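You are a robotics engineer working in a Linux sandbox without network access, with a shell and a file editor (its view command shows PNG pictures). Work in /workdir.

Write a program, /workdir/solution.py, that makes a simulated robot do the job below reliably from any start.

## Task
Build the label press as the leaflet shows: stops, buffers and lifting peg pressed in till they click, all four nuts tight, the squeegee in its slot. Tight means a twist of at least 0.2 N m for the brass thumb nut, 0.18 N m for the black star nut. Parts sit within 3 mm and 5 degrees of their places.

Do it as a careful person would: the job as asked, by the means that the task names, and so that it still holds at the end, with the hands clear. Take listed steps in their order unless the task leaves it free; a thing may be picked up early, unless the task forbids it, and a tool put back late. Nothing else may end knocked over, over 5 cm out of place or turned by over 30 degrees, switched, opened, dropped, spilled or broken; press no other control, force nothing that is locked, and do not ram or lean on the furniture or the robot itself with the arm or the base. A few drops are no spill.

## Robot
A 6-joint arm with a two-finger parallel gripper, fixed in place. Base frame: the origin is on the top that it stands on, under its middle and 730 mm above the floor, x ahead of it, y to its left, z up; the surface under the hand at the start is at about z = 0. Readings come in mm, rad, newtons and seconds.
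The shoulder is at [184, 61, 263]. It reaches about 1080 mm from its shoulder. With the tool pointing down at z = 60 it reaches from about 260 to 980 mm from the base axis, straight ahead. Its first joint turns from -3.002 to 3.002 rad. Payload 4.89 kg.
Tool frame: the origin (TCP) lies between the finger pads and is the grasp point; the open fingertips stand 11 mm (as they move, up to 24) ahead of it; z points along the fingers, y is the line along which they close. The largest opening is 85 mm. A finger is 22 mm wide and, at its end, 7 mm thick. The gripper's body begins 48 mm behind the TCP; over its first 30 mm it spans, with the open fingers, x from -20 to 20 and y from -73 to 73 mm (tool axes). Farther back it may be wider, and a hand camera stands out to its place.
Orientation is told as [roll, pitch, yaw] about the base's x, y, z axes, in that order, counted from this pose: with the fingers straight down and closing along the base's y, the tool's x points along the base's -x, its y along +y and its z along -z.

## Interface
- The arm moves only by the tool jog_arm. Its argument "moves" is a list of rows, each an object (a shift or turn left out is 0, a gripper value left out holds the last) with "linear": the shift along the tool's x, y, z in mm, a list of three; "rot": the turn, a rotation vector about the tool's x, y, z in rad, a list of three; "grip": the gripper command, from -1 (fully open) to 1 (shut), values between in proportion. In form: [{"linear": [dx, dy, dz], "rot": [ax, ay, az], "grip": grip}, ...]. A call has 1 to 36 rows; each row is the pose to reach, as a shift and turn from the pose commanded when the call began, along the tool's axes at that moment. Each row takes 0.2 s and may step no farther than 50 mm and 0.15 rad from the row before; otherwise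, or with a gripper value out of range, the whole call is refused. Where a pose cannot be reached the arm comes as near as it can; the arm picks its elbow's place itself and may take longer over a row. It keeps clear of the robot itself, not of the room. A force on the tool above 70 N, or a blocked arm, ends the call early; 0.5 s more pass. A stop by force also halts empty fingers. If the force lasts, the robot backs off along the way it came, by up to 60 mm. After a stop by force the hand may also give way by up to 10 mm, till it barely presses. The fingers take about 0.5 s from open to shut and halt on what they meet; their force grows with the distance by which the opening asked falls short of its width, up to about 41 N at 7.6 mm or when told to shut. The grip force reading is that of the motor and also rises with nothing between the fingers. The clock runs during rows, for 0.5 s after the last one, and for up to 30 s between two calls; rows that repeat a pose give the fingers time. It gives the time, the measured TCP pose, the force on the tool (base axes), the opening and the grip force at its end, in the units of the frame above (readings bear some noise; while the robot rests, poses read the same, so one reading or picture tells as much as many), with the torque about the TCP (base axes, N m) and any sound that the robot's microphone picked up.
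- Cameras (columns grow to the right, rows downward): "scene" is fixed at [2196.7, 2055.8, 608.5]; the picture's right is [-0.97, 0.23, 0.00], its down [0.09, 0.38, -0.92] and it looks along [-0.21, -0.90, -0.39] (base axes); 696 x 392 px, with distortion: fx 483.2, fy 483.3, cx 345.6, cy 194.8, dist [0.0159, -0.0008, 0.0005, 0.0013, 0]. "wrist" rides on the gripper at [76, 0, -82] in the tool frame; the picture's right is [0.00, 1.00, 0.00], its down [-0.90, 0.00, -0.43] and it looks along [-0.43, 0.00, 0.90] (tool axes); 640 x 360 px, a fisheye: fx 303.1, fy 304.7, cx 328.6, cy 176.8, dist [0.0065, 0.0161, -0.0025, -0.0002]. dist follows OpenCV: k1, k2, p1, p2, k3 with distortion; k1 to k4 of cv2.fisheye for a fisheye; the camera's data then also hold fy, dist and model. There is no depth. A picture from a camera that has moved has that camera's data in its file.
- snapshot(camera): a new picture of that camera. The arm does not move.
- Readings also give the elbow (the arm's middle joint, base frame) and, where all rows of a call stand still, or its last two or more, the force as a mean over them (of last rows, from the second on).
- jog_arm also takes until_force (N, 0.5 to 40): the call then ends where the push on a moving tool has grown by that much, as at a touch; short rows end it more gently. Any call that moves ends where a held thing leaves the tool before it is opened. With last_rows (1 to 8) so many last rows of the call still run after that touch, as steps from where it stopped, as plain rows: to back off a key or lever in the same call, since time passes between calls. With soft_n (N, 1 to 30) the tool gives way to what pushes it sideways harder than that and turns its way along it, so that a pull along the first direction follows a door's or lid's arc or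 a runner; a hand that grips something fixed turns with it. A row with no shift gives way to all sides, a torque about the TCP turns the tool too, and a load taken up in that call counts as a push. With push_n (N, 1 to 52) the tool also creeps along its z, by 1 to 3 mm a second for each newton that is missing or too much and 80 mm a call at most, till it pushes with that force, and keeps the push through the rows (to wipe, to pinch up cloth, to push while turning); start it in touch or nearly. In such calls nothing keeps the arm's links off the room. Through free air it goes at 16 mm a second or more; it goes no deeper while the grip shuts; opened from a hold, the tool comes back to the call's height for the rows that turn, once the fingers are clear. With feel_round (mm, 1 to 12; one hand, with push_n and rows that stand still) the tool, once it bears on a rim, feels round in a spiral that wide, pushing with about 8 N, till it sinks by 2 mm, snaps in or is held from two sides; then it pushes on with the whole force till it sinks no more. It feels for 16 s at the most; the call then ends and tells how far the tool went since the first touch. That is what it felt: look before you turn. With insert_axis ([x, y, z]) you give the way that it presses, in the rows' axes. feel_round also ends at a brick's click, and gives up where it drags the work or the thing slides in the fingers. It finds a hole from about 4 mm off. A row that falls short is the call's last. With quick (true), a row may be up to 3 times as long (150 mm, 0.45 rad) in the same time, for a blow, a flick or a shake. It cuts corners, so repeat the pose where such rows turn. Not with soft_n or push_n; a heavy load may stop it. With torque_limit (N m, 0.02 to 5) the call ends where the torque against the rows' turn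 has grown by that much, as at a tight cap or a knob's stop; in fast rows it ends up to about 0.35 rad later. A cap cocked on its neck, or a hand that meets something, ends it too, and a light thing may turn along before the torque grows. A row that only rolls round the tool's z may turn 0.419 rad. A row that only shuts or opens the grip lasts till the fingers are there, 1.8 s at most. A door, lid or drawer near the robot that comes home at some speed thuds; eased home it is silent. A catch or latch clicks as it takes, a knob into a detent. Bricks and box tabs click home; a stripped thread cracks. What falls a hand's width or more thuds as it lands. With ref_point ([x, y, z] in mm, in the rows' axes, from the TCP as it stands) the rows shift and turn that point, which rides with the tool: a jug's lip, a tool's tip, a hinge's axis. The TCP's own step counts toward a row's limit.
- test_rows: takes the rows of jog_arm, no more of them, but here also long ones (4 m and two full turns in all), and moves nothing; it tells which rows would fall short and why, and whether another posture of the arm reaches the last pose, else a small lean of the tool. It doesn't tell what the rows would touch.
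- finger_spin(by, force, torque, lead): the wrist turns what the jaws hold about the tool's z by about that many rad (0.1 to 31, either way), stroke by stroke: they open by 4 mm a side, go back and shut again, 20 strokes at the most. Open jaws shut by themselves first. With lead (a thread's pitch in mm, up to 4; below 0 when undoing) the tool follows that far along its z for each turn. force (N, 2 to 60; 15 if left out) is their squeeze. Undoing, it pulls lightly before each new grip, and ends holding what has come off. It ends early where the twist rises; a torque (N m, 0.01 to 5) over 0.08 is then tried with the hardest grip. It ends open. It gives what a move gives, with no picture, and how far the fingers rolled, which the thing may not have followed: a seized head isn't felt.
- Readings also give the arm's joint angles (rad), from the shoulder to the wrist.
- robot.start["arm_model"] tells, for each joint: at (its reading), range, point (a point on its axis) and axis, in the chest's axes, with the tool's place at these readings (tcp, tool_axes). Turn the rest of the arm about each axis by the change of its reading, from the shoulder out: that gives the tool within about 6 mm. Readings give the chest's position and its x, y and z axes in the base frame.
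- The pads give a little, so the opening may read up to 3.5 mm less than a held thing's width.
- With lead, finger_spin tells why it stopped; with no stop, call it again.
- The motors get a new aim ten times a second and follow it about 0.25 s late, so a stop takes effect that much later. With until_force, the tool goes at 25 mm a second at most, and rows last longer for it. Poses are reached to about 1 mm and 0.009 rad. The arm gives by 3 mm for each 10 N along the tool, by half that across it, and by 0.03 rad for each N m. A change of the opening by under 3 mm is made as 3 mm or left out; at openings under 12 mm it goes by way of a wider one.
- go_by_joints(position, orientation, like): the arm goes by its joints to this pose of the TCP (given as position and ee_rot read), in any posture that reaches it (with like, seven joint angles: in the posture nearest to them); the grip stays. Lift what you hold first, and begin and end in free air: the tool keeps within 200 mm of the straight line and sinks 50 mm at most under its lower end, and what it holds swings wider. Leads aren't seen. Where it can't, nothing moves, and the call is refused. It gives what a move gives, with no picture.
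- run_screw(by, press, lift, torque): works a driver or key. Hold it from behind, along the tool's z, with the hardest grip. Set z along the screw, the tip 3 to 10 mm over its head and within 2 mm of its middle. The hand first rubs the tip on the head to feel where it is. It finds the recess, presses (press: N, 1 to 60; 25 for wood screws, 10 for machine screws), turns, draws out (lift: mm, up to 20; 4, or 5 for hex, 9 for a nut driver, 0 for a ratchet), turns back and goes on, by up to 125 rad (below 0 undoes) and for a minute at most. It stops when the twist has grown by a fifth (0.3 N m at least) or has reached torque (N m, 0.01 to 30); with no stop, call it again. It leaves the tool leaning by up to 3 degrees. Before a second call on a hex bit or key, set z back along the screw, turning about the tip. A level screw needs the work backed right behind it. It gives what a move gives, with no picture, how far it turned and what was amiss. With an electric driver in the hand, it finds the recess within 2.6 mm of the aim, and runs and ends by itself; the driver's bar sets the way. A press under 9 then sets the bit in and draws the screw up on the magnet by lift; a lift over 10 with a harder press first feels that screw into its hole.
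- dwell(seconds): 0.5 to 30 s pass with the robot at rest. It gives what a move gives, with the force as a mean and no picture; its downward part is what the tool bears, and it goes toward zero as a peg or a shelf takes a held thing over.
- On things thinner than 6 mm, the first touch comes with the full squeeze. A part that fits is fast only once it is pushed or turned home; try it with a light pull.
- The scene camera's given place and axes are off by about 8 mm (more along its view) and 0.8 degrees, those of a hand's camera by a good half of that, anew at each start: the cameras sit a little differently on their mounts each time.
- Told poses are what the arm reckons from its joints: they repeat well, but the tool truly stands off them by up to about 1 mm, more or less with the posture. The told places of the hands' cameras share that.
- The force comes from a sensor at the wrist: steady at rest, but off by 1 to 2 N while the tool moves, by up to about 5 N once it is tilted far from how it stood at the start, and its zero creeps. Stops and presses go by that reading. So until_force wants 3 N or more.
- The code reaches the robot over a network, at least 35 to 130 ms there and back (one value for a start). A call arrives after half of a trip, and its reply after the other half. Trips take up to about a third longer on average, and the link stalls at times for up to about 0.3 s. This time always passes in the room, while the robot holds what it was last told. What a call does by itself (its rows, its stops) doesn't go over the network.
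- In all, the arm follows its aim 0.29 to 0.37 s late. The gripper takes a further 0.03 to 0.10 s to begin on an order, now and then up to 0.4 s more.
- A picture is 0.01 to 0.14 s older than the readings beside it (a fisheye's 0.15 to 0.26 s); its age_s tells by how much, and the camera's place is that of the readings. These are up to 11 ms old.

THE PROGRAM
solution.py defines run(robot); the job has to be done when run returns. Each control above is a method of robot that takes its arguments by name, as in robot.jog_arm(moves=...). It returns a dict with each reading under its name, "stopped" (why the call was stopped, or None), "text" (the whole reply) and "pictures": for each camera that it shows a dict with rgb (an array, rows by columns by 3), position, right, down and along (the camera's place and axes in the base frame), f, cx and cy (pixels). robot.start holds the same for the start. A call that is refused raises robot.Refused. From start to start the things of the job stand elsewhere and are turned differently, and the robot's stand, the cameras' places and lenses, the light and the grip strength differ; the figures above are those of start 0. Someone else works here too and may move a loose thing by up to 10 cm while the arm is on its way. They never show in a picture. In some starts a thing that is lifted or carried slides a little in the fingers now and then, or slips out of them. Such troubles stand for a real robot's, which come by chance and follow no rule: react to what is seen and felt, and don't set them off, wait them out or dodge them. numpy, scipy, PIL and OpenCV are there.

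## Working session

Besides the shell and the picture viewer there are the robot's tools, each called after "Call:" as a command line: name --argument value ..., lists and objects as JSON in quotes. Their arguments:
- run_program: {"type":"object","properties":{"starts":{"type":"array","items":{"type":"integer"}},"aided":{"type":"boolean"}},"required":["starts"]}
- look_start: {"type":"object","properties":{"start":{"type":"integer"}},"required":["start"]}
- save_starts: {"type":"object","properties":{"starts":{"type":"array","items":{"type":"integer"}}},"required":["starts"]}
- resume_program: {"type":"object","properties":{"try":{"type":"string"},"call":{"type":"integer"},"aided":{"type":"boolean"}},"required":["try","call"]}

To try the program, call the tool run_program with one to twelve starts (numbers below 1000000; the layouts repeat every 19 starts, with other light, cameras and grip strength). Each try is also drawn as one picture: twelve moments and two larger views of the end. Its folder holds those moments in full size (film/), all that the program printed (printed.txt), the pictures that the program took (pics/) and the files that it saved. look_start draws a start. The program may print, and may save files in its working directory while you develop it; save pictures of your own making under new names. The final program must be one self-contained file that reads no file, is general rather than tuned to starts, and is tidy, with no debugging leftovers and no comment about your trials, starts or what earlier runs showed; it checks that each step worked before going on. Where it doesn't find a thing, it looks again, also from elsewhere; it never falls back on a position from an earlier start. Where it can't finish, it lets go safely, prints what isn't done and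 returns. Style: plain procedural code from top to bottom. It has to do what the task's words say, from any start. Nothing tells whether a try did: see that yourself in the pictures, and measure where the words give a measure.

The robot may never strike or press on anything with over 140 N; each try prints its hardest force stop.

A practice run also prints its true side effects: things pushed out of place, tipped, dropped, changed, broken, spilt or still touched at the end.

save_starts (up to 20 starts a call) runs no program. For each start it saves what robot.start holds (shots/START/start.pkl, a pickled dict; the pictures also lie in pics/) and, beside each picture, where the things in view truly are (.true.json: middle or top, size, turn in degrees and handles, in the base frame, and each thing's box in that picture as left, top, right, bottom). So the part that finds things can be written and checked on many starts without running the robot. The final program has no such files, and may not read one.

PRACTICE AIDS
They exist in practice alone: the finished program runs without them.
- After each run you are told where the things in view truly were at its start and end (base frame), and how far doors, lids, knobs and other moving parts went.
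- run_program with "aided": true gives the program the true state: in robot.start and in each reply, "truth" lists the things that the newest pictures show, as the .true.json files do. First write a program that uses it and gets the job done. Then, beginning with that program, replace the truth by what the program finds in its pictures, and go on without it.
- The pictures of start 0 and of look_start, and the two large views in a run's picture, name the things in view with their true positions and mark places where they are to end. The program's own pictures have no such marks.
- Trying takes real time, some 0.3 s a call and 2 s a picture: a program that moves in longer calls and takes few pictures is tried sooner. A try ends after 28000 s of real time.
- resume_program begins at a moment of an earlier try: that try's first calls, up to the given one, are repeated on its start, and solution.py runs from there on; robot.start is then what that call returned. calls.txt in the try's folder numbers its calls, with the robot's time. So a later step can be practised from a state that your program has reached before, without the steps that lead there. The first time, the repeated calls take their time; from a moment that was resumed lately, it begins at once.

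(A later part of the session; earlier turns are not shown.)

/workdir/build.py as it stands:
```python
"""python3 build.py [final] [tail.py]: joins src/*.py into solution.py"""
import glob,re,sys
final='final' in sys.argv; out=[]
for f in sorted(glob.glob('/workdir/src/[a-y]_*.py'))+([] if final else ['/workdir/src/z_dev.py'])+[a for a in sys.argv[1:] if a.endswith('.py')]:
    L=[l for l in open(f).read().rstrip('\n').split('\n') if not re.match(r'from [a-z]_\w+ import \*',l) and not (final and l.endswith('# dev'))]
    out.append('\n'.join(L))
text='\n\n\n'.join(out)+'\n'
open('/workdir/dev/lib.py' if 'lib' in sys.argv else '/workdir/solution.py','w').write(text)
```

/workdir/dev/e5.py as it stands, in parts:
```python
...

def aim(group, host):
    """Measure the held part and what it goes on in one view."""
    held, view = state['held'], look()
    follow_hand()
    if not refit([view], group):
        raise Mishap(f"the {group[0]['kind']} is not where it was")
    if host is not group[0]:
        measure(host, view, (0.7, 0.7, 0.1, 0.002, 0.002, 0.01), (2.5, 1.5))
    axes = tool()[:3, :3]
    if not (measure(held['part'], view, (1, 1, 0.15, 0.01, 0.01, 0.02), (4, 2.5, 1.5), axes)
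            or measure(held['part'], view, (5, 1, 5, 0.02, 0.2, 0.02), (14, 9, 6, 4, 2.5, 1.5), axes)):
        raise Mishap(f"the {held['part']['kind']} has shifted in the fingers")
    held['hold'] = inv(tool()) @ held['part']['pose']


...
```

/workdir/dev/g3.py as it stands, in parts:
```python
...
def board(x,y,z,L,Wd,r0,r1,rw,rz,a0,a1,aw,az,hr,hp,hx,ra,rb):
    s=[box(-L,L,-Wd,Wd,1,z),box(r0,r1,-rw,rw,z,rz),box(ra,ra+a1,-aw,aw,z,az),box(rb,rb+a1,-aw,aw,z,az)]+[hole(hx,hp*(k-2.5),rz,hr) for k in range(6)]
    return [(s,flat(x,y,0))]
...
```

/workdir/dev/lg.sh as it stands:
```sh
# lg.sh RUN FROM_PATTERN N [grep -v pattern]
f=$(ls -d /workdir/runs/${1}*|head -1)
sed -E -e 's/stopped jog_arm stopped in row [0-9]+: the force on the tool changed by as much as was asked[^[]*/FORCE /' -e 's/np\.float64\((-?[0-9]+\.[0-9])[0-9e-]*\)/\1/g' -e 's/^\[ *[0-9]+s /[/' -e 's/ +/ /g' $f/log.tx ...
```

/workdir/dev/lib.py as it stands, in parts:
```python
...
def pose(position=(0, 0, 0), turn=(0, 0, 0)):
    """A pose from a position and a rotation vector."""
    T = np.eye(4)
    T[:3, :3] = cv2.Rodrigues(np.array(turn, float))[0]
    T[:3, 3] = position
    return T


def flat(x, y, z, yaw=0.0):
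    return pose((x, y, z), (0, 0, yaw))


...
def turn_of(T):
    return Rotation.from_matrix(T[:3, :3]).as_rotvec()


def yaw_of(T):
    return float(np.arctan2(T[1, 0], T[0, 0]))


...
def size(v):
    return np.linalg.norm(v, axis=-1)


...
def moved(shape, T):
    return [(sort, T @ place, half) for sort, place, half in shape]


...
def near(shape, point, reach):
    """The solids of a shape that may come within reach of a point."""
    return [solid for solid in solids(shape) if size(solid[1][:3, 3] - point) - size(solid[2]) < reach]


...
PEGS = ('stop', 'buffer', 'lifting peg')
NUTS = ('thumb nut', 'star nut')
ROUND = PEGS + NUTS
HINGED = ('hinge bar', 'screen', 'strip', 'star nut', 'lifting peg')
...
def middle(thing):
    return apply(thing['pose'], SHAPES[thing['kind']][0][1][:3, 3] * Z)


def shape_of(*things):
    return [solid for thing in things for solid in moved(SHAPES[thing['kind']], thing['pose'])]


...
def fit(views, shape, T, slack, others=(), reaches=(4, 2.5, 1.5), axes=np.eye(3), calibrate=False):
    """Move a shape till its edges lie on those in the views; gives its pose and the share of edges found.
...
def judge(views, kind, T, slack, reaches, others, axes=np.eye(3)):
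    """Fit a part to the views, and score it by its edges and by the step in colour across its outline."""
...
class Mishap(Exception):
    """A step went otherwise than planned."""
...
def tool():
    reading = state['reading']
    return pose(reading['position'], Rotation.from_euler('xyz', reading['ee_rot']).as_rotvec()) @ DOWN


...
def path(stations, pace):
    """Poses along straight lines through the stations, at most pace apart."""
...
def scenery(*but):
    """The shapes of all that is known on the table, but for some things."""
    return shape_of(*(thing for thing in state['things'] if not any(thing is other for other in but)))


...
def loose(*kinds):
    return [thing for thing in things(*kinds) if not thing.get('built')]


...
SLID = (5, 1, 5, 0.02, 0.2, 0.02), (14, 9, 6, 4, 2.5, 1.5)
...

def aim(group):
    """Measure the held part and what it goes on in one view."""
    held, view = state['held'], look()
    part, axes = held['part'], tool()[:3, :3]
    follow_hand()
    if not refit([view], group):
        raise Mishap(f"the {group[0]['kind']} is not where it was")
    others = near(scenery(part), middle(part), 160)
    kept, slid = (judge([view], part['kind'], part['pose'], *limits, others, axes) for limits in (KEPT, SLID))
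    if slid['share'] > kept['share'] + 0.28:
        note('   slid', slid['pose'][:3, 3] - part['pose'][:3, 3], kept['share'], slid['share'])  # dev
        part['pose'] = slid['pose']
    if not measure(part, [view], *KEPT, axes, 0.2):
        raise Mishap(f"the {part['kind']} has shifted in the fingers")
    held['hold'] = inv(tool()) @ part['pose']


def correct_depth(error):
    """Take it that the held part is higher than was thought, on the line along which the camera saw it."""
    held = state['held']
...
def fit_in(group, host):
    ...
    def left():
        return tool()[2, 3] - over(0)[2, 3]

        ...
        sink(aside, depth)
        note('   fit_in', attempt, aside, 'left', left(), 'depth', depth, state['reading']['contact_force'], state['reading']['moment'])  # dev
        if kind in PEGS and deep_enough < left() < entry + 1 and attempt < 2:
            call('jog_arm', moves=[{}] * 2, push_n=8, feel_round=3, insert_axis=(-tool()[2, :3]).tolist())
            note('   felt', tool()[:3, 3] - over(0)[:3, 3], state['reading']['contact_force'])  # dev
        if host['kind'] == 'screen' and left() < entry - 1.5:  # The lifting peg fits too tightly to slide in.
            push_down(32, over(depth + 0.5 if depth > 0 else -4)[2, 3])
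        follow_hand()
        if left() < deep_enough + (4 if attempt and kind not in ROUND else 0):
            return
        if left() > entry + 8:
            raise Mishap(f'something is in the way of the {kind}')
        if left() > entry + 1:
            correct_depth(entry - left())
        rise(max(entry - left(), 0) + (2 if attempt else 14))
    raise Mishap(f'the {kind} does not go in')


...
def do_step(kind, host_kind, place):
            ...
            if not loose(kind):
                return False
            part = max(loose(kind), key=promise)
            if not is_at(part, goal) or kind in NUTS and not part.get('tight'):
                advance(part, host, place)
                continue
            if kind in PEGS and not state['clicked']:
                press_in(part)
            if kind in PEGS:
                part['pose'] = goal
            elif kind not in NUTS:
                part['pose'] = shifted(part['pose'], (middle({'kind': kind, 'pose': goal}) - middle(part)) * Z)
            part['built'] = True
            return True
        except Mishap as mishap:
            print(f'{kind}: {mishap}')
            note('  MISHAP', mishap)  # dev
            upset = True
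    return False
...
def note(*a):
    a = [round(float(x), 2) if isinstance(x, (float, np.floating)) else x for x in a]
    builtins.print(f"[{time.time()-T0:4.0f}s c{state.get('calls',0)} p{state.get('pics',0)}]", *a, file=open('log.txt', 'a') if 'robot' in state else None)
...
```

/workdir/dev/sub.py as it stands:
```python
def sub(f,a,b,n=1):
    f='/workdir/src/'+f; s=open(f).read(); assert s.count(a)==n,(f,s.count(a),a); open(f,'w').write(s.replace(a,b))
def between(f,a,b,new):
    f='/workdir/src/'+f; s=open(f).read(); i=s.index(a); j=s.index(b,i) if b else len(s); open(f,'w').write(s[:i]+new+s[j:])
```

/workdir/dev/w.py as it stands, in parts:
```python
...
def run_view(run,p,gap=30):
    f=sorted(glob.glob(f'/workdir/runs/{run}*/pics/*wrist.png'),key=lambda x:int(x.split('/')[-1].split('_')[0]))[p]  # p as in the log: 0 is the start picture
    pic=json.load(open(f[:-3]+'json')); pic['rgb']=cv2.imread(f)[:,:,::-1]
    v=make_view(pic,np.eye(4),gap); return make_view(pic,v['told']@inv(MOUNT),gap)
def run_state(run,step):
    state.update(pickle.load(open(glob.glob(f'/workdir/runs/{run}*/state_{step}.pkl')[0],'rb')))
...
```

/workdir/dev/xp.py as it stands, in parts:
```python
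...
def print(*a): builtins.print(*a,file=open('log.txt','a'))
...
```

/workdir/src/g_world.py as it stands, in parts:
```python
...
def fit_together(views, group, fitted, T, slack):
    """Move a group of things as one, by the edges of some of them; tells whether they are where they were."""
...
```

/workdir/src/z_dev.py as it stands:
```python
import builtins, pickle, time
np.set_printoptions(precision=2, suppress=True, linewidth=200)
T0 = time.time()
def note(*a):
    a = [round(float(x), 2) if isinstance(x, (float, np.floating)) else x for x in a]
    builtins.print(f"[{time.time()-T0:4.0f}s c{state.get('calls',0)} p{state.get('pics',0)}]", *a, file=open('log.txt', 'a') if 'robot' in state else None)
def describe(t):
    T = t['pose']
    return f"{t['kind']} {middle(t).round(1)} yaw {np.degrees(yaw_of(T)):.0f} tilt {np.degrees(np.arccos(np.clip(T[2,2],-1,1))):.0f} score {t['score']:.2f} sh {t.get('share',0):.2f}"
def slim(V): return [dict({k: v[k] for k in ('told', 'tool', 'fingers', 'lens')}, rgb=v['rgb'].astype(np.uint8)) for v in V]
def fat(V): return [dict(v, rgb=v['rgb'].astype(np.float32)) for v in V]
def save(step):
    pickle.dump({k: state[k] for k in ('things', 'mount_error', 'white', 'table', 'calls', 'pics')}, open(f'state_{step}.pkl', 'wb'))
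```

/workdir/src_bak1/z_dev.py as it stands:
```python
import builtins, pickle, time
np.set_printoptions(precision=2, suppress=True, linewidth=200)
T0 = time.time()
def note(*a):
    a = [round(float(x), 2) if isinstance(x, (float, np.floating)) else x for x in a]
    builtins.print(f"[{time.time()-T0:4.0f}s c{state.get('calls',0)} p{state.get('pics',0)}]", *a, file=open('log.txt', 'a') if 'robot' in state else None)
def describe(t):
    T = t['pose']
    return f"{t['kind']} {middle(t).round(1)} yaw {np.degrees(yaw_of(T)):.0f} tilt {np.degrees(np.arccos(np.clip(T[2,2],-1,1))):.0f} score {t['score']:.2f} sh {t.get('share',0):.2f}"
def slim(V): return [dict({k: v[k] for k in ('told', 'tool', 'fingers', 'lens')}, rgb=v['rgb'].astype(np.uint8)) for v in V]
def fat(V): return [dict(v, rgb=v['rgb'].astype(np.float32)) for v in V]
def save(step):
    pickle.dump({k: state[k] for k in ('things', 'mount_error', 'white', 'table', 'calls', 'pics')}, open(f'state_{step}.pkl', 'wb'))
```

```bash
cd /workdir; bash dev/lg.sh 034_start83 "STEP 2 " 36 XXXX | cut -c1-140; grep -h "press .*True" runs/03[34]*/log.txt | sed -E 's/.*press//' | awk '{gsub(/[][]/," "); printf "%s@%s ", $3,$6}'; cat src/h_plan.py | sed -n 1,75p
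```

```text
[c129 p35] STEP 2 ('stop', 'base', (30, -53, 14.0))
[c129 p35] plan stop [ 516.3 -200. 15.9] yaw -0 tilt 90 score 0.67 sh 0.72 (array([488. , -36. , 15.83]), 2.5, 13.7, -0.0)
[c134 p36] measure stop [-0.4 1.96 0. ] [-0.01 0.74 8. ] 0.62 0.66 0.88
[c136 p36] pick short 0.37 [-0.6, 0.5, 0.2]
[c137 p36] gap 13.9 13.7 [-0.8, 0.7, 0.0]
[c144 p37] measure stop [-1.43 0.55 -0.01] [ -2.2 -0.07 -17.27] 0.63 0.65 0.91
[c144 p37] plan stop [486.5 -29.9 15.8] yaw -89 tilt 90 score 0.67 sh 0.72 ('goal', 9.4, 13.7, 4.0)
[c149 p38] measure stop [ 0.22 -0.82 -0. ] [ 0.99 0.02 51.55] 0.62 0.63 0.96
[c151 p38] pick short 0.05 [-1.7, 0.6, 0.4]
[c152 p38] gap 13.7 13.7 [-1.6, 0.3, 0.6]
[c156 p39] refit base [ 0.23 -0.43 0.08] [-1.17 -0.04 2.27] 0.89
[c156 p39] measure stop [-0.15 0.29 0.47] [-0.11 -0.04 -0. ] 0.59 0.74 0.62
[c158 p39] fit_in 0 (0, 0) left 4.27 depth 4.26 [2.3, -0.5, -0.7] [0.11, 0.12, 0.3]
[c161 p40] refit base [-0.08 -0.12 -0.03] [-0.23 -0.24 0.8 ] 0.9
[c161 p40] measure stop [-0.05 0.09 0.5 ] [-3.13 1.5 -0. ] 0.84 0.87 0.92
[c166 p40] FORCE [474.1, -498.1, 50.7] [0.3, -0.3, 1.2]
[c166 p40] press [0. 0. 0.] [ 474.1 -498.1 50.7] False
[c167 p40] press [-0.3 -0.2 3.3] [ 474.3 -498.6 50.4] False
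[c168 p40] press [-0.6 -0.6 5.8] [ 474.5 -498.6 50.2] False
[c169 p40] press [0.7 0. 9.5] [ 474.4 -499. 49.3] False
[c170 p40] press [-1.8 0.2 15.1] [ 474.7 -499.1 48.9] False
[c171 p40] press [-0.6 1.5 18. ] [ 474.7 -499.2 48.9] False
[c172 p40] press [-1.1 2.6 22.7] [ 474.7 -499.2 48.8] False
[c173 p40] press [-1.9 4.5 28.1] [ 474.7 -499.4 48.8] False
[c174 p40] press [-2.5 3.5 32.4] [ 474.7 -499.3 48.8] False
[c175 p40] press [-0.1 1.8 36.2] [ 474.6 -499.2 48.8] False
[c176 p40] press [-0.6 3.6 41.3] [ 474.6 -499.3 48.7] False
[c177 p40] press [-1.9 4.6 45.6] [ 474.6 -499.3 48.7] False
[c178 p40] press [-1.7 3.7 50.4] [ 474.7 -499.3 48.7] False
[c179 p40] stopped jog_arm stopped in row 5: the force on the tool passed its limit at 70 N (the readings are from after the stop); the comm
[c180 p40] STEP 3 ('buffer', 'base', (104, -60, 14.0))
[c180 p40] plan buffer [550.3 -86.9 27.5] yaw 0 tilt 0 score 0.88 sh 0.94 ('goal', 0.3, 18.0, -0.0)
[c185 p41] measure buffer [-0.31 0.33 -0.02] [-0.85 0.09 0. ] 0.91 1.0 0.83
[c187 p41] pick short 0.01 [0.3, 0.4, 0.7]
[c188 p41] gap 16.8 18.0 [-0.1, 0.2, 0.8]
[c192 p42] refit base [-0.22 0.44 -0.16] [-0.28 0.08 -1.41] 0.88
22.2@48.6 17.7@48.8 15.8@48.9 15.1@50.6 17.3@50.5 16.6@48.9 17.3@48.8 12.4@49.1 15.2@50.8 21.3@50.7 19.5@92.6 18.4@48.2 16.5@48.2 18.8@50.1 16.5@50. 6.8@92.5 17.4@48.3 12.5@48.3 9.1@48.4 24.5@50.3 16.8@50.2 16.7@49.1 19.7@49. 18.2@49.1 13.9@51. 20.@50.8 11.5@80.4 11.1@48.6 26.9@48.7 24.2@48.5 19.3@50.5 20.5@50.5 7.5@82.2 22.8@48.8 30.8@48.9 26.3@48.9 14.@50.6 15.8@50.6 12.4@92.7 25.3@49.1 18.8@49. 22.2@48.9 15.5@51.1 21.6@51.2 21.3@93.5 11.7@49.3 16.8@49.1 23.8@49. 26.@50.9 20.@50.9 11.7@77. 25.2@48.6 20.8@48.6 14.5@48.4 25.3@50.1 7.6@50.4 10.1@78.7 17.7@48.6 20.@48.6 24.3@48.4 15.@50.2 16.4@50.4 11.9@67.4 22.7@48.5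 24.9@48.6 9.7@50.7 20.9@50.5 9.8@75.1 from g_world import *
# ---------------------------------------------------------------- choosing a grip

OPENING = 7
TOPPLING = pose((0, 0, 8.3), (0, 0.97, 0))  # The strip, let go so, falls from its edge onto its face.
MAP_CORNER, MAP_SIZE = np.array([0, -1200]), np.array([900, 1600])

# Where the fingers may take hold of each part: a solid, and the axis along which they close on it.
HANDLES = {
    **{kind: [(SHAPES[kind][0], Y)] for kind in NUTS},
    **{kind: [(SHAPES[kind][0], Y), (SHAPES[kind][-1], Y), (box(-3, 3, -3, 3, *length), Z)]
       for kind, length in zip(PEGS, ((-8.7, 11), (-8.7, 13), (-9.5, 23.7)))},
    'shim': [(SHAPES['shim'][0], axis) for axis in (X, Y)],
    'keeper': [(SHAPES['keeper'][0], axis) for axis in (X, Y, Z)],
    'block': [(box(-33, 33, -13, 13, 0, 14.8), axis) for axis in (X, Y)],
    'hinge bar': [(box(-9.7, 9.7, -85, 85, 8, 19.7), X)],
    'screen': list(zip(SHAPES['screen'][1:5], (Y, Y, X, X))),
    'strip': [(SHAPES['strip'][0], axis) for axis in (X, Z)],
    'squeegee': [(SHAPES['squeegee'][0], Y), (box(-45, 45, -8, 8, 0, 58), Z)],
}


def symmetries(kind):
    """The turns that leave a part as it was."""
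    if kind in ROUND:
        return [flat(0, 0, 0, k * np.pi / 12) for k in range(24)]
    axes = (Z, X, Y) if kind in ('shim', 'keeper', 'strip') else (Z,) if kind in ('block', 'squeegee') else ()
    return [np.eye(4)] + [pose(turn=np.pi * axis) for axis in axes]


@functools.lru_cache(None)
def hand_points(width):
    """Points on the fingers' ends, on their links and on the hand's body, as the hand opens from a grip."""
    fingers = moved(finger_shape(width + OPENING), pose((0, 0, fingertip(width) - fingertip(width + OPENING))))
    ends = [(sort, place @ pose(-np.sign(place[1, 3]) * Y), half + Y) for sort, place, half in fingers[:2]]
    ends = skin(ends, 3.7)
    is_low = ends[:, 2] > fingertip(width) - 20
    return ends[is_low], np.r_[ends[~is_low][::4], skin(fingers[2:], 9)], skin(HAND_BODY, 16)


@functools.lru_cache(None)
def grips(kind):
    """The ways to grip a part: the tool's poses in its frame, the widths between the pads, and what each costs."""
    found = []
    for (sort, place, half), across in HANDLES[kind]:
        width, (a, b) = 2 * half @ across, [axis for axis in (X, Y, Z) if axis @ across == 0]
        if 'rod' in sort:
            face = apply(place, grid([0], [0], np.arange(0.25 - half[2], half[2], 0.5)))
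            ideal, angles = min(len(face), 20), np.arange(13)
            slides, depths = (1.3, 2.6, 4, 6, 8, 9.5, 11), (2, 3, 3.7, 4.4, 5.2, 6, 7, 8.5, 10, 12, 14)
        else:
            face = apply(place, grid(*(np.arange(0.5 - h, h) if h else [0] for h in half * (1 - across))))
            ideal, angles = np.minimum(np.sort([2 * half @ a, 2 * half @ b]), (15, 20)).prod(), np.arange(1 if kind in PEGS else 24)
            slides, depths = (4, 8, 13, 22, 35, 48, 60), (4, 5.5, 7, 8.5, 10, 12, 14, 16)
        hand = np.concatenate(hand_points(width))
        for angle, slide in grid(angles * np.pi / 12, np.r_[0, slides, np.negative(slides)]):
            along = np.cos(angle) * b + np.sin(angle) * a
            side = np.cross(across, along)
            under = face[np.abs((face - place[:3, 3]) @ side - slide) < 10]
            for depth in depths if len(under) else ():
                tip = (under @ along).min() - 0.4 + depth
                touch = under[under @ along < tip]
                G = np.eye(4)
                G[:3, :3] = np.c_[side, across, along]
                G[:3, 3] = place[:3, 3] + slide * side + (tip - fingertip(width) - place[:3, 3] @ along) * along
                if len(touch) < 0.4 * ideal or distances(SHAPES[kind], apply(G, hand)).min() < 1.2:
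                    continue
                off_centre = (touch.mean(0) - G[:3, 3]) @ side
                cost = 9 * max(1 - len(touch) / ideal, 0) ** 2 + 0.02 * off_centre ** 2 + 0.04 * size(touch.mean(0)[:2])
                cost += 0.02 * width + 0.5 * abs(np.sin(2 * angle)) + 0.5 * max(5 - depth, 0)
                found += [(G @ flat(0, 0, 0, flip), width, cost) for flip in (0, np.pi)]
    return tuple(np.array(column) for column in zip(*found))


def height_maps(shape):
```

```bash
cd /workdir; cp -r src src_bak2; python3 - <<'EOF'
import sys; sys.path.insert(0,'dev')
from sub import *
g,j='src/g_world.py','src/i_job.py'
between(g,'def fit_together','def check_fixture','''def fit_together(views, group, fitted, T, slack, reaches=(6, 4, 2.5, 1.5)):
    """Move a group of things as one, by the edges of some of them; tells whether they are where they were."""
    others = near(scenery(*fitted), T[:3, 3], 250)
    found, share = fit(views, moved(shape_of(*fitted), inv(T)), T, slack, others, reaches)
    note('   refit', fitted[0]['kind'], len(fitted), (inv(T) @ found)[:3, 3], turn_of(inv(T) @ found) * 1000, share)  # dev
    for thing in group if share > 0.4 else ():
        thing['pose'] = found @ inv(T) @ thing['pose']
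    return share > 0.4


def refit(views, group, host=None):
    """Correct the poses of the press or a board. What turns with the hinge has some play, and so has a host in that."""
    T, hinged = group[0]['pose'], [thing for thing in group if thing['kind'] in HINGED]
    fixed = [thing for thing in group if thing['kind'] not in HINGED]
    is_there = fit_together(views, group, fixed, flat(*T[:2, 3], 0, yaw_of(T)), (4, 4, 0.4, 0.002, 0.002, 0.03))
    pivot = group[0]['pose'] @ flat(-64, 0, 0)
    if len(hinged) > 1:
        is_there |= fit_together(views, hinged, hinged, pivot, (0.4, 2, 0.02, 1e-4, 1e-4, 0.008), (11, 7, 4, 2.5, 1.5))
    if is_there and (len(hinged) == 1 or host and host['kind'] in HINGED):
        alone = [host] if len(hinged) > 1 else hinged
        fit_together(views, alone, alone, pivot, (0.4, 2, 0.02, 1e-4, 1e-4, 0.008))
    return is_there


''')
EOF
sed -n '/^def fit_together/,/^def check_fixture/p' src/g_world.py; cat dev/sub.py
```

```text
def fit_together(views, group, fitted, T, slack):
    """Move a group of things as one, by the edges of some of them; tells whether they are where they were."""
    others = near(scenery(*fitted), T[:3, 3], 250)
    found, share = fit(views, moved(shape_of(*fitted), inv(T)), T, slack, others, (6, 4, 2.5, 1.5))
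    note('   refit', group[0]['kind'], (inv(T) @ found)[:3, 3], turn_of(inv(T) @ found) * 1000, share)  # dev
    for thing in group if share > 0.4 else ():
        thing['pose'] = found @ inv(T) @ thing['pose']
    return share > 0.4


def refit(views, group):
    """Correct the poses of the press or a board; what turns with the hinge has some play of its own."""
    T, hinged = group[0]['pose'], [thing for thing in group if thing['kind'] in HINGED]
    fixed = [thing for thing in group if thing['kind'] not in HINGED]
    is_there = fit_together(views, group, fixed, flat(*T[:2, 3], 0, yaw_of(T)), (4, 4, 0.4, 0.002, 0.002, 0.03))
    if is_there and hinged:
        fit_together(views, hinged, hinged, group[0]['pose'] @ flat(-64, 0, 0), (0.4, 2, 0.02, 1e-4, 1e-4, 0.008))
    return is_there


def check_fixture(group):
def sub(f,a,b,n=1):
    f='/workdir/src/'+f; s=open(f).read(); assert s.count(a)==n,(f,s.count(a),a); open(f,'w').write(s.replace(a,b))
def between(f,a,b,new):
    f='/workdir/src/'+f; s=open(f).read(); i=s.index(a); j=s.index(b,i) if b else len(s); open(f,'w').write(s[:i]+new+s[j:])Traceback (most recent call last):
  File "<stdin>", line 4, in <module>
  File "/workdir/dev/sub.py", line 4, in between
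    f='/workdir/src/'+f; s=open(f).read(); i=s.index(a); j=s.index(b,i) if b else len(s); open(f,'w').write(s[:i]+new+s[j:])
                           ~~~~^^^
FileNotFoundError: [Errno 2] No such file or directory: '/workdir/src/src/g_world.py'
```

```bash
cd /workdir; python3 - <<'EOF'
import sys; sys.path.insert(0,'dev')
from sub import *
g,j='g_world.py','i_job.py'
between(g,'def fit_together','def check_fixture','''def fit_together(views, group, fitted, T, slack, reaches=(6, 4, 2.5, 1.5)):
    """Move a group of things as one, by the edges of some of them; tells whether they are where they were."""
    others = near(scenery(*fitted), T[:3, 3], 250)
    found, share = fit(views, moved(shape_of(*fitted), inv(T)), T, slack, others, reaches)
    note('   refit', fitted[0]['kind'], len(fitted), (inv(T) @ found)[:3, 3], turn_of(inv(T) @ found) * 1000, share)  # dev
    for thing in group if share > 0.4 else ():
        thing['pose'] = found @ inv(T) @ thing['pose']
    return share > 0.4


def refit(views, group, host=None):
    """Correct the poses of the press or a board; what turns with the hinge has some play, and so has a host in that."""
    T, hinged = group[0]['pose'], [thing for thing in group if thing['kind'] in HINGED]
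    fixed = [thing for thing in group if thing['kind'] not in HINGED]
    if not any(fit_together(views, group, fitted, flat(*T[:2, 3], 0, yaw_of(T)), (4, 4, 0.4, 0.002, 0.002, 0.03))
               for fitted in (fixed, group)):
        return False
    pivot, play = group[0]['pose'] @ flat(-64, 0, 0), (0.4, 2, 0.02, 1e-4, 1e-4, 0.008)
    if len(hinged) > 1:
        fit_together(views, hinged, hinged, pivot, play, (11, 7, 4, 2.5, 1.5))
    for thing in hinged:
        if thing is host or len(hinged) == 1:
            fit_together(views, [thing], [thing], pivot, play)
    return True


''')
sub(j,'''def aim(group):
    """Measure the held part and what it goes on in one view."""''','''def aim(group, host):
    """Measure the held part and what it goes on in one view; tells how far the part has slid in the fingers."""''')
sub(j,'''    if not refit([view], group):
        raise Mishap(f"the {group[0]['kind']} is not where it was")
    others = near(scenery(part), middle(part), 160)
''','''    if not refit([view], group, host):
        raise Mishap(f"the {group[0]['kind']} is not where it was")
    expected = middle(part)
    others = near(scenery(part), expected, 160)
''')
sub(j,'''    held['hold'] = inv(tool()) @ part['pose']


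def correct_depth''','''    held['hold'] = inv(tool()) @ part['pose']
    return size(middle(part) - expected)


def correct_depth''')
sub(j,'aim(group)\n','aim(group, host)\n',2)
sub(j,'''        if left() < deep_enough + (4 if attempt and kind not in ROUND else 0):
            return
''','''        if left() < deep_enough + (4 if attempt and kind not in ROUND else 0):
            if kind in NUTS and aim(group, host) > 1.1:
                raise Mishap(f'the {kind} has slid in the fingers and may not be on its stud')
            return
''')
sub(j,'''            if kind in PEGS:
                part['pose'] = goal
''','''            if kind in PEGS + HINGED:
                part['pose'] = goal
''')
EOF
cd dev; cat > u5.py <<'EOF'
from w import *
import lib
lib.note=lambda *a: None
run_state('034_start71',16)
v=run_view('034_start71',90,25.2)
nut=loose('star nut')[0]
def meas(v,T):
    axes=v['tool'][:3,:3]
    KEPT=(1, 1, 0.15, 0.006, 0.01, 0.006), (4, 2.5, 1.5); SLID = (5, 1, 5, 0.02, 0.2, 0.02), (14, 9, 6, 4, 2.5, 1.5)
    a,b=(judge([v],'star nut',T,*l,[],axes) for l in (KEPT,SLID))
    for x in (a,b): print((x['pose']-T)[:3,3]@axes,round(x['share'],2),round(x['score'],2),end=' | ')
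    print(); return a['pose']
T=v['tool']@pose((0,0,29.7),(np.pi,0,0))
for _ in range(3): T=meas(v,T)
hold=inv(v['tool'])@T
for p in (0,1,2):
    w=run_view('035_start71',p,25.2); T=w['tool']@hold; T2=meas(w,meas(w,T)); print(size((T2-T)[:3,3]))
EOF
python3 u5.py
```

```text
[0.15 0.05 0.01] 0.82 0.74 | [ 0.34  0.02 -0.04] 0.86 0.78 | 
[0.   0.   0.01] 0.82 0.74 | [ 0.1  -0.01  0.04] 0.85 0.77 | 
[-0.   -0.    0.01] 0.82 0.74 | [ 0.09 -0.01  0.04] 0.85 0.77 | 
[-1.56 -0.33 -0.03] 0.37 0.33 | [ 0.42 -0.15 -3.6 ] 0.73 0.68 | 
[-1.01  0.4  -0.02] 0.48 0.44 | [ 1.88  0.17 -3.48] 0.74 0.68 | 
2.5719169923811838
[-1.41 -0.45 -0.03] 0.3 0.27 | [ 0.15 -0.1  -3.35] 0.79 0.72 | 
[-0.98  0.64 -0.02] 0.48 0.44 | [ 1.7   0.27 -3.49] 0.78 0.72 | 
2.395131810780921
[-1.96 -0.   -0.03] 0.42 0.39 | [-6.57 -0.07  2.1 ] 0.28 0.26 | 
[-0.25  0.04 -0.01] 0.44 0.41 | [ 1.7  -0.04 -2.96] 0.78 0.73 | 
2.2151816362690844
```

```bash
cd /workdir; python3 build.py; python3 -m py_compile solution.py
```

```text
(no output)
```

Call:
run_program --starts '[71,72,76,77,78,79]'

```text
start 71: the program ran to its end; ended at 1641 s after 622 calls; force stops 0; side effects: none; picture: runs/036_start71/film.png
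truly, at the start (base frame, mm): press base middle [442.0, -439.0, 26.0], turned 90.0 degrees; blue shim middle [417.0, -229.0, 20.0], turned 90.0 degrees; white bearing block middle [330.0, -194.0, 16.0], turned 180.0 degrees; keeper plate middle [417.0, -109.0, 21.0], turned 90.0 degrees; blue shim middle [417.0, -169.0, 20.0], turned 90.0 degrees; white bearing block middle [326.0, -109.0, 16.0], turned -77.0 degrees; keeper plate middle [417.0, -49.0, 21.0], turned 90.0 degrees; hinge bar middle [515.0, -770.0, 31.0], turned 92.0 degrees; label screen middle [327.0, -854.0, 18.0], turned -153.0 degrees; orange clamp strip middle [620.0, -741.0, 4.0], turned 87.0 degrees; small squeegee middle [418.0, -677.0, 38.0], turned 113.0 degrees; red lay stop middle [562.0, -249.0, 22.0], turned 90.0 degrees; red lay stop middle [441.0, -263.0, 16.0], turned 138.0 degrees; red lay stop middle [487.0, -213.0, 16.0], turned -143.0 degrees; black buffer middle [368.0, -269.0, 18.0], turned -76.0 degrees; black buffer middle [562.0, -73.0, 23.0], turned 90.0 degrees
truly, at the end (base frame, mm): press base middle [442.0, -438.0, 26.0], turned 89.0 degrees; blue shim middle [346.0, -538.0, 17.0], turned 90.0 degrees; white bearing block middle [346.0, -538.0, 26.0], turned 90.0 degrees; keeper plate middle [346.0, -537.0, 38.0], turned 90.0 degrees; white bearing block middle [348.0, -336.0, 26.0], turned -90.0 degrees; keeper plate middle [347.0, -336.0, 38.0], turned 90.0 degrees; hinge bar middle [364.0, -436.0, 41.0], turned 90.0 degrees; label screen middle [461.0, -437.0, 36.0], turned 90.0 degrees; orange clamp strip middle [378.0, -436.0, 49.0], turned 90.0 degrees; small squeegee middle [507.0, -331.0, 43.0], turned -91.0 degrees; brass thumb nut middle [324.0,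 -538.0, 50.0], turned 77.0 degrees; brass thumb nut middle [326.0, -336.0, 50.0], turned 31.0 degrees; black star nut middle [378.0, -481.0, 61.0], turned 87.0 degrees; black star nut middle [378.0, -391.0, 61.0], turned 172.0 degrees; yellow lifting peg middle [546.0, -437.0, 52.0], turned -50.0 degrees; fittings board middle [442.0, -139.0, 11.0], turned 90.0 degrees
truly, parts that move: white proof box lid flap turns from 90 (shut) to 0 (open) degrees: 0 at the start, 0 to 0 on the way, 0 at the end; white proof box lid turns from 90 (shut) to 0 (open) degrees: 0 at the start, 0 to 0 on the way, 0 at the end
buffer: the hand was stopped as it rose
thumb nut: the hand was stopped on its way
lifting peg: the lifting peg is not where it was put
The press is built.

start 72: the program ran to its end; ended at 1399 s after 491 calls; force stops 0; side effects: none; picture: runs/036_start72/film.png
truly, at the start (base frame, mm): press base middle [442.0, -339.0, 26.0], turned 90.0 degrees; blue shim middle [417.0, -129.0, 20.0], turned 90.0 degrees; white bearing block middle [314.0, -123.0, 16.0], turned 45.0 degrees; keeper plate middle [417.0, -9.0, 21.0], turned 90.0 degrees; blue shim middle [417.0, -69.0, 20.0], turned 90.0 degrees; white bearing block middle [336.0, -6.0, 16.0], turned -42.0 degrees; keeper plate middle [417.0, 51.0, 21.0], turned 90.0 degrees; hinge bar middle [528.0, -620.0, 31.0], turned 93.0 degrees; label screen middle [357.0, -720.0, 18.0], turned 121.0 degrees; orange clamp strip middle [595.0, -617.0, 21.0], turned 93.0 degrees; small squeegee middle [360.0, -523.0, 38.0], turned 93.0 degrees; red lay stop middle [562.0, -149.0, 22.0], turned 90.0 degrees; red lay stop middle [562.0, -105.0, 22.0], turned 90.0 degrees; red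 lay stop middle [562.0, -61.0, 22.0], turned 90.0 degrees; black buffer middle [562.0, -17.0, 23.0], turned 90.0 degrees; black buffer middle [562.0, 27.0, 23.0], turned 90.0 degrees
truly, at the end (base frame, mm): press base middle [442.0, -337.0, 26.0], turned 89.0 degrees; white bearing block middle [345.0, -436.0, 26.0], turned 89.0 degrees; keeper plate middle [349.0, -233.0, 38.0], turned 89.0 degrees; white bearing block middle [349.0, -234.0, 26.0], turned -91.0 degrees; keeper plate middle [345.0, -436.0, 38.0], turned 89.0 degrees; hinge bar middle [365.0, -334.0, 41.0], turned 89.0 degrees; label screen middle [462.0, -336.0, 36.0], turned 89.0 degrees; orange clamp strip middle [378.0, -334.0, 49.0], turned 89.0 degrees; small squeegee middle [508.0, -231.0, 43.0], turned 89.0 degrees; brass thumb nut middle [327.0, -234.0, 50.0], turned -38.0 degrees; black star nut middle [378.0, -379.0, 61.0], turned 27.0 degrees; black star nut middle [380.0, -289.0, 61.0], turned 22.0 degrees; yellow lifting peg middle [546.0, -338.0, 52.0], turned -38.0 degrees; press leaflet middle [171.0, -461.0, 133.0], turned 83.0 degrees; screen board middle [445.0, -624.0, 12.0], turned 93.0 degrees; fittings board middle [442.0, -39.0, 11.0], turned 90.0 degrees
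truly, parts that move: white proof box left side turns from 90 (shut) to 0 (open) degrees: 0 at the start, 0 to 0 on the way, 0 at the end; white proof box left front ear turns from 90 (shut) to 0 (open) degrees: -0 at the start, -0 to -0 on the way, -0 at the end; white proof box left lid wing turns from 90 (shut) to 0 (open) degrees: 0 at the start, 0 to 0 on the way, 0 at the end; white proof box back wall turns from 90 (shut) to 0 (open) degrees: -0 at the start, -0 to -0 on the way, -0 at the end
The press is built.

start 76: the program ran to its end; ended at 2338 s after 1231 calls; force stops 0; side effects: none; picture: runs/036_start76/film.png
truly, at the start (base frame, mm): press base middle [441.0, -339.0, 26.0], turned 90.0 degrees; blue shim middle [416.0, -129.0, 20.0], turned 90.0 degrees; white bearing block middle [319.0, -79.0, 16.0], turned 77.0 degrees; keeper plate middle [416.0, -9.0, 21.0], turned 90.0 degrees; blue shim middle [416.0, -69.0, 20.0], turned 90.0 degrees; white bearing block middle [329.0, 16.0, 16.0], turned -180.0 degrees; keeper plate middle [416.0, 51.0, 21.0], turned 90.0 degrees; hinge bar middle [522.0, -627.0, 31.0], turned 93.0 degrees; label screen middle [316.0, -693.0, 18.0], turned 129.0 degrees; orange clamp strip middle [631.0, -597.0, 4.0], turned 95.0 degrees; small squeegee middle [354.0, -532.0, 38.0], turned 93.0 degrees; red lay stop middle [333.0, 71.0, 16.0], turned 12.0 degrees; red lay stop middle [456.0, -167.0, 16.0], turned 20.0 degrees; red lay stop middle [530.0, -59.0, 16.0], turned -65.0 degrees; black buffer middle [561.0, -17.0, 23.0], turned 90.0 degrees; black buffer middle [536.0, -122.0, 18.0], turned 165.0 degrees
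truly, at the end (base frame, mm): press base middle [441.0, -337.0, 26.0], turned 89.0 degrees; blue shim middle [345.0, -437.0, 16.0], turned 89.0 degrees; keeper plate middle [345.0, -437.0, 38.0], turned 89.0 degrees; white bearing block middle [345.0, -437.0, 26.0], turned 90.0 degrees; hinge bar middle [364.0, -336.0, 41.0], turned 89.0 degrees; label screen middle [461.0, -337.0, 36.0], turned 89.0 degrees; orange clamp strip middle [631.0, -597.0, 4.0], turned 95.0 degrees; small squeegee middle [354.0, -532.0, 38.0], turned 93.0 degrees; brass thumb nut middle [323.0, -437.0, 50.0], turned 53.0 degrees; screen board middle [439.0, -632.0, 12.0], turned 93.0 degrees
truly, parts that move: white proof box left lid wing turns from 90 (shut) to 0 (open) degrees: 0 at the start, 0 to 0 on the way, 0 at the end; white proof box left back ear turns from 90 (shut) to 0 (open) degrees: 0 at the start, 0 to 0 on the way, 0 at the end; white proof box left side turns from 90 (shut) to 0 (open) degrees: 0 at the start, 0 to 0 on the way, 0 at the end; white proof box lid flap turns from 90 (shut) to 0 (open) degrees: 0 at the start, 0 to 0 on the way, 0 at the end
keeper: the hand was stopped as it rose
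keeper: the hand was stopped as it rose
strip: the strip is not where it was
strip: the arm fell short
strip: the strip is not where it was
strip: the strip is not where it was
strip: the strip is not where it was
strip: the strip is not where it was
strip: the strip is not where it was
strip: the strip is not where it was
strip: the arm fell short
strip: the arm fell short
strip: the strip is not where it was
strip: the fingers did not get the strip
strip: the fingers did not get the strip
strip: the arm fell short
Not done: strip, star nut, star nut, lifting peg, squeegee

start 77: the program ran to its end; ended at 1650 s after 576 calls; force stops 0; side effects: none; picture: runs/036_start77/film.png
truly, at the start (base frame, mm): press base middle [442.0, -389.0, 26.0], turned 90.0 degrees; blue shim middle [417.0, -179.0, 19.0], turned 90.0 degrees; white bearing block middle [329.0, -111.0, 16.0], turned 56.0 degrees; keeper plate middle [417.0, -59.0, 21.0], turned 90.0 degrees; blue shim middle [417.0, -119.0, 19.0], turned 90.0 degrees; white bearing block middle [330.0, -34.0, 16.0], turned -180.0 degrees; keeper plate middle [417.0, 1.0, 21.0], turned 90.0 degrees; hinge bar middle [508.0, -688.0, 31.0], turned 95.0 degrees; label screen middle [338.0, -797.0, 18.0], turned 44.0 degrees; orange clamp strip middle [603.0, -678.0, 14.0], turned 87.0 degrees; small squeegee middle [337.0, -598.0, 38.0], turned 95.0 degrees; red lay stop middle [468.0, -215.0, 16.0], turned -79.0 degrees; red lay stop middle [322.0, -187.0, 16.0], turned 82.0 degrees; black buffer middle [562.0, -67.0, 23.0], turned 90.0 degrees; black buffer middle [532.0, -12.0, 18.0], turned -172.0 degrees; brass thumb nut middle [500.0, -119.0, 17.0], turned 90.0 degrees
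truly, at the end (base frame, mm): press base middle [441.0, -388.0, 26.0], turned 89.0 degrees; blue shim middle [346.0, -488.0, 16.0], turned 90.0 degrees; white bearing block middle [348.0, -286.0, 26.0], turned 90.0 degrees; keeper plate middle [348.0, -287.0, 37.0], turned 90.0 degrees; white bearing block middle [346.0, -488.0, 26.0], turned -91.0 degrees; keeper plate middle [346.0, -488.0, 37.0], turned 89.0 degrees; hinge bar middle [365.0, -386.0, 41.0], turned 89.0 degrees; label screen middle [461.0, -386.0, 36.0], turned 90.0 degrees; orange clamp strip middle [377.0, -386.0, 49.0], turned 89.0 degrees; small squeegee middle [507.0, -281.0, 43.0], turned 89.0 degrees; brass thumb nut middle [323.0, -488.0, 49.0], turned -105.0 degrees; brass thumb nut middle [325.0, -286.0, 49.0], turned -117.0 degrees; black star nut middle [378.0, -431.0, 61.0], turned 41.0 degrees; black star nut middle [378.0, -341.0, 61.0], turned 32.0 degrees; yellow lifting peg middle [546.0, -386.0, 52.0], turned 120.0 degrees; fittings board middle [442.0, -89.0, 10.0], turned 90.0 degrees
truly, parts that move: white proof box left lid wing turns from 90 (shut) to 0 (open) degrees: 0 at the start, 0 to 0 on the way, 0 at the end; white proof box lid turns from 90 (shut) to 0 (open) degrees: 0 at the start, 0 to 0 on the way, 0 at the end; white proof box lid flap turns from 90 (shut) to 0 (open) degrees: 0 at the start, 0 to 0 on the way, 0 at the end; white proof box back wall turns from 90 (shut) to 0 (open) degrees: -0 at the start, -0 to -0 on the way, -0 at the end; white proof box left side turns from 90 (shut) to 0 (open) degrees: 0 at the start, 0 to 0 on the way, 0 at the end
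stop: the hand was stopped as it rose
lifting peg: the lifting peg is not where it was put
The press is built.

start 78: the program ran to its end; ended at 1777 s after 660 calls; force stops 0; side effects: none; picture: runs/036_start78/film.png
truly, at the start (base frame, mm): press base middle [467.0, -426.0, 26.0], turned -91.0 degrees; blue shim middle [417.0, -229.0, 20.0], turned 90.0 degrees; white bearing block middle [330.0, -194.0, 16.0], turned -180.0 degrees; keeper plate middle [417.0, -109.0, 21.0], turned 90.0 degrees; blue shim middle [417.0, -169.0, 20.0], turned 90.0 degrees; white bearing block middle [324.0, -107.0, 16.0], turned -67.0 degrees; keeper plate middle [417.0, -49.0, 21.0], turned 90.0 degrees; hinge bar middle [523.0, -728.0, 31.0], turned 91.0 degrees; label screen middle [346.0, -860.0, 18.0], turned -41.0 degrees; orange clamp strip middle [590.0, -727.0, 21.0], turned 91.0 degrees; small squeegee middle [387.0, -700.0, 38.0], turned -102.0 degrees; red lay stop middle [399.0, -264.0, 16.0], turned 172.0 degrees; red lay stop middle [343.0, -247.0, 16.0], turned -163.0 degrees; black buffer middle [491.0, -109.0, 18.0], turned 70.0 degrees; brass thumb nut middle [478.0, -256.0, 17.0], turned 104.0 degrees; brass thumb nut middle [495.0, -153.0, 17.0], turned 82.0 degrees
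truly, at the end (base frame, mm): press base middle [466.0, -425.0, 26.0], turned -91.0 degrees; white bearing block middle [562.0, -325.0, 26.0], turned -90.0 degrees; keeper plate middle [560.0, -526.0, 38.0], turned 89.0 degrees; blue shim middle [560.0, -527.0, 17.0], turned 89.0 degrees; white bearing block middle [560.0, -528.0, 26.0], turned -90.0 degrees; keeper plate middle [562.0, -325.0, 38.0], turned 89.0 degrees; hinge bar middle [544.0, -426.0, 41.0], turned -90.0 degrees; label screen middle [446.0, -426.0, 36.0], turned -90.0 degrees; orange clamp strip middle [530.0, -425.0, 49.0], turned 90.0 degrees; small squeegee middle [400.0, -531.0, 43.0], turned -90.0 degrees; brass thumb nut middle [584.0, -325.0, 50.0], turned -14.0 degrees; brass thumb nut middle [582.0, -527.0, 50.0], turned 70.0 degrees; black star nut middle [531.0, -381.0, 61.0], turned -138.0 degrees; yellow lifting peg middle [362.0, -426.0, 52.0], turned 35.0 degrees; screen board middle [440.0, -729.0, 12.0], turned 91.0 degrees; press leaflet middle [132.0, -389.0, 133.0], turned 91.0 degrees
stop: the stop is not where it was put
stop: something is in the way of the stop
The press is built.

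start 79: the program ran to its end; ended at 1588 s after 579 calls; force stops 0; side effects: none; picture: runs/036_start79/film.png
truly, at the start (base frame, mm): press base middle [506.0, -432.0, 26.0], turned -176.0 degrees; blue shim middle [417.0, -229.0, 20.0], turned 90.0 degrees; white bearing block middle [343.0, -238.0, 16.0], turned -17.0 degrees; keeper plate middle [417.0, -109.0, 21.0], turned 90.0 degrees; blue shim middle [417.0, -169.0, 20.0], turned 90.0 degrees; white bearing block middle [322.0, -64.0, 16.0], turned 4.0 degrees; keeper plate middle [417.0, -49.0, 21.0], turned 90.0 degrees; hinge bar middle [524.0, -739.0, 31.0], turned 90.0 degrees; label screen middle [328.0, -864.0, 18.0], turned 36.0 degrees; orange clamp strip middle [594.0, -702.0, 19.0], turned 79.0 degrees; small squeegee middle [362.0, -634.0, 38.0], turned 90.0 degrees; red lay stop middle [562.0, -249.0, 22.0], turned 90.0 degrees; red lay stop middle [562.0, -205.0, 22.0], turned 90.0 degrees; red lay stop middle [326.0, -151.0, 16.0], turned -100.0 degrees; black buffer middle [562.0, -117.0, 23.0], turned 90.0 degrees; black buffer middle [562.0, -73.0, 23.0], turned 90.0 degrees
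truly, at the end (base frame, mm): press base middle [505.0, -431.0, 26.0], turned -176.0 degrees; white bearing block middle [411.0, -533.0, 26.0], turned 4.0 degrees; keeper plate middle [411.0, -533.0, 38.0], turned -176.0 degrees; blue shim middle [411.0, -533.0, 17.0], turned 4.0 degrees; white bearing block middle [613.0, -519.0, 26.0], turned 4.0 degrees; keeper plate middle [612.0, -519.0, 38.0], turned -176.0 degrees; hinge bar middle [509.0, -508.0, 41.0], turned -176.0 degrees; label screen middle [503.0, -411.0, 36.0], turned -176.0 degrees; orange clamp strip middle [509.0, -495.0, 49.0], turned 4.0 degrees; small squeegee middle [393.0, -374.0, 43.0], turned 4.0 degrees; brass thumb nut middle [614.0, -541.0, 50.0], turned -38.0 degrees; brass thumb nut middle [413.0, -555.0, 50.0], turned -80.0 degrees; black star nut middle [553.0, -492.0, 61.0], turned 51.0 degrees; yellow lifting peg middle [497.0, -327.0, 52.0], turned 55.0 degrees; press leaflet middle [145.0, -361.0, 133.0], turned 90.0 degrees; fittings board middle [442.0, -139.0, 11.0], turned 90.0 degrees
block: the block is not where it was
block: the hand was stopped as it rose
The press is built.
```

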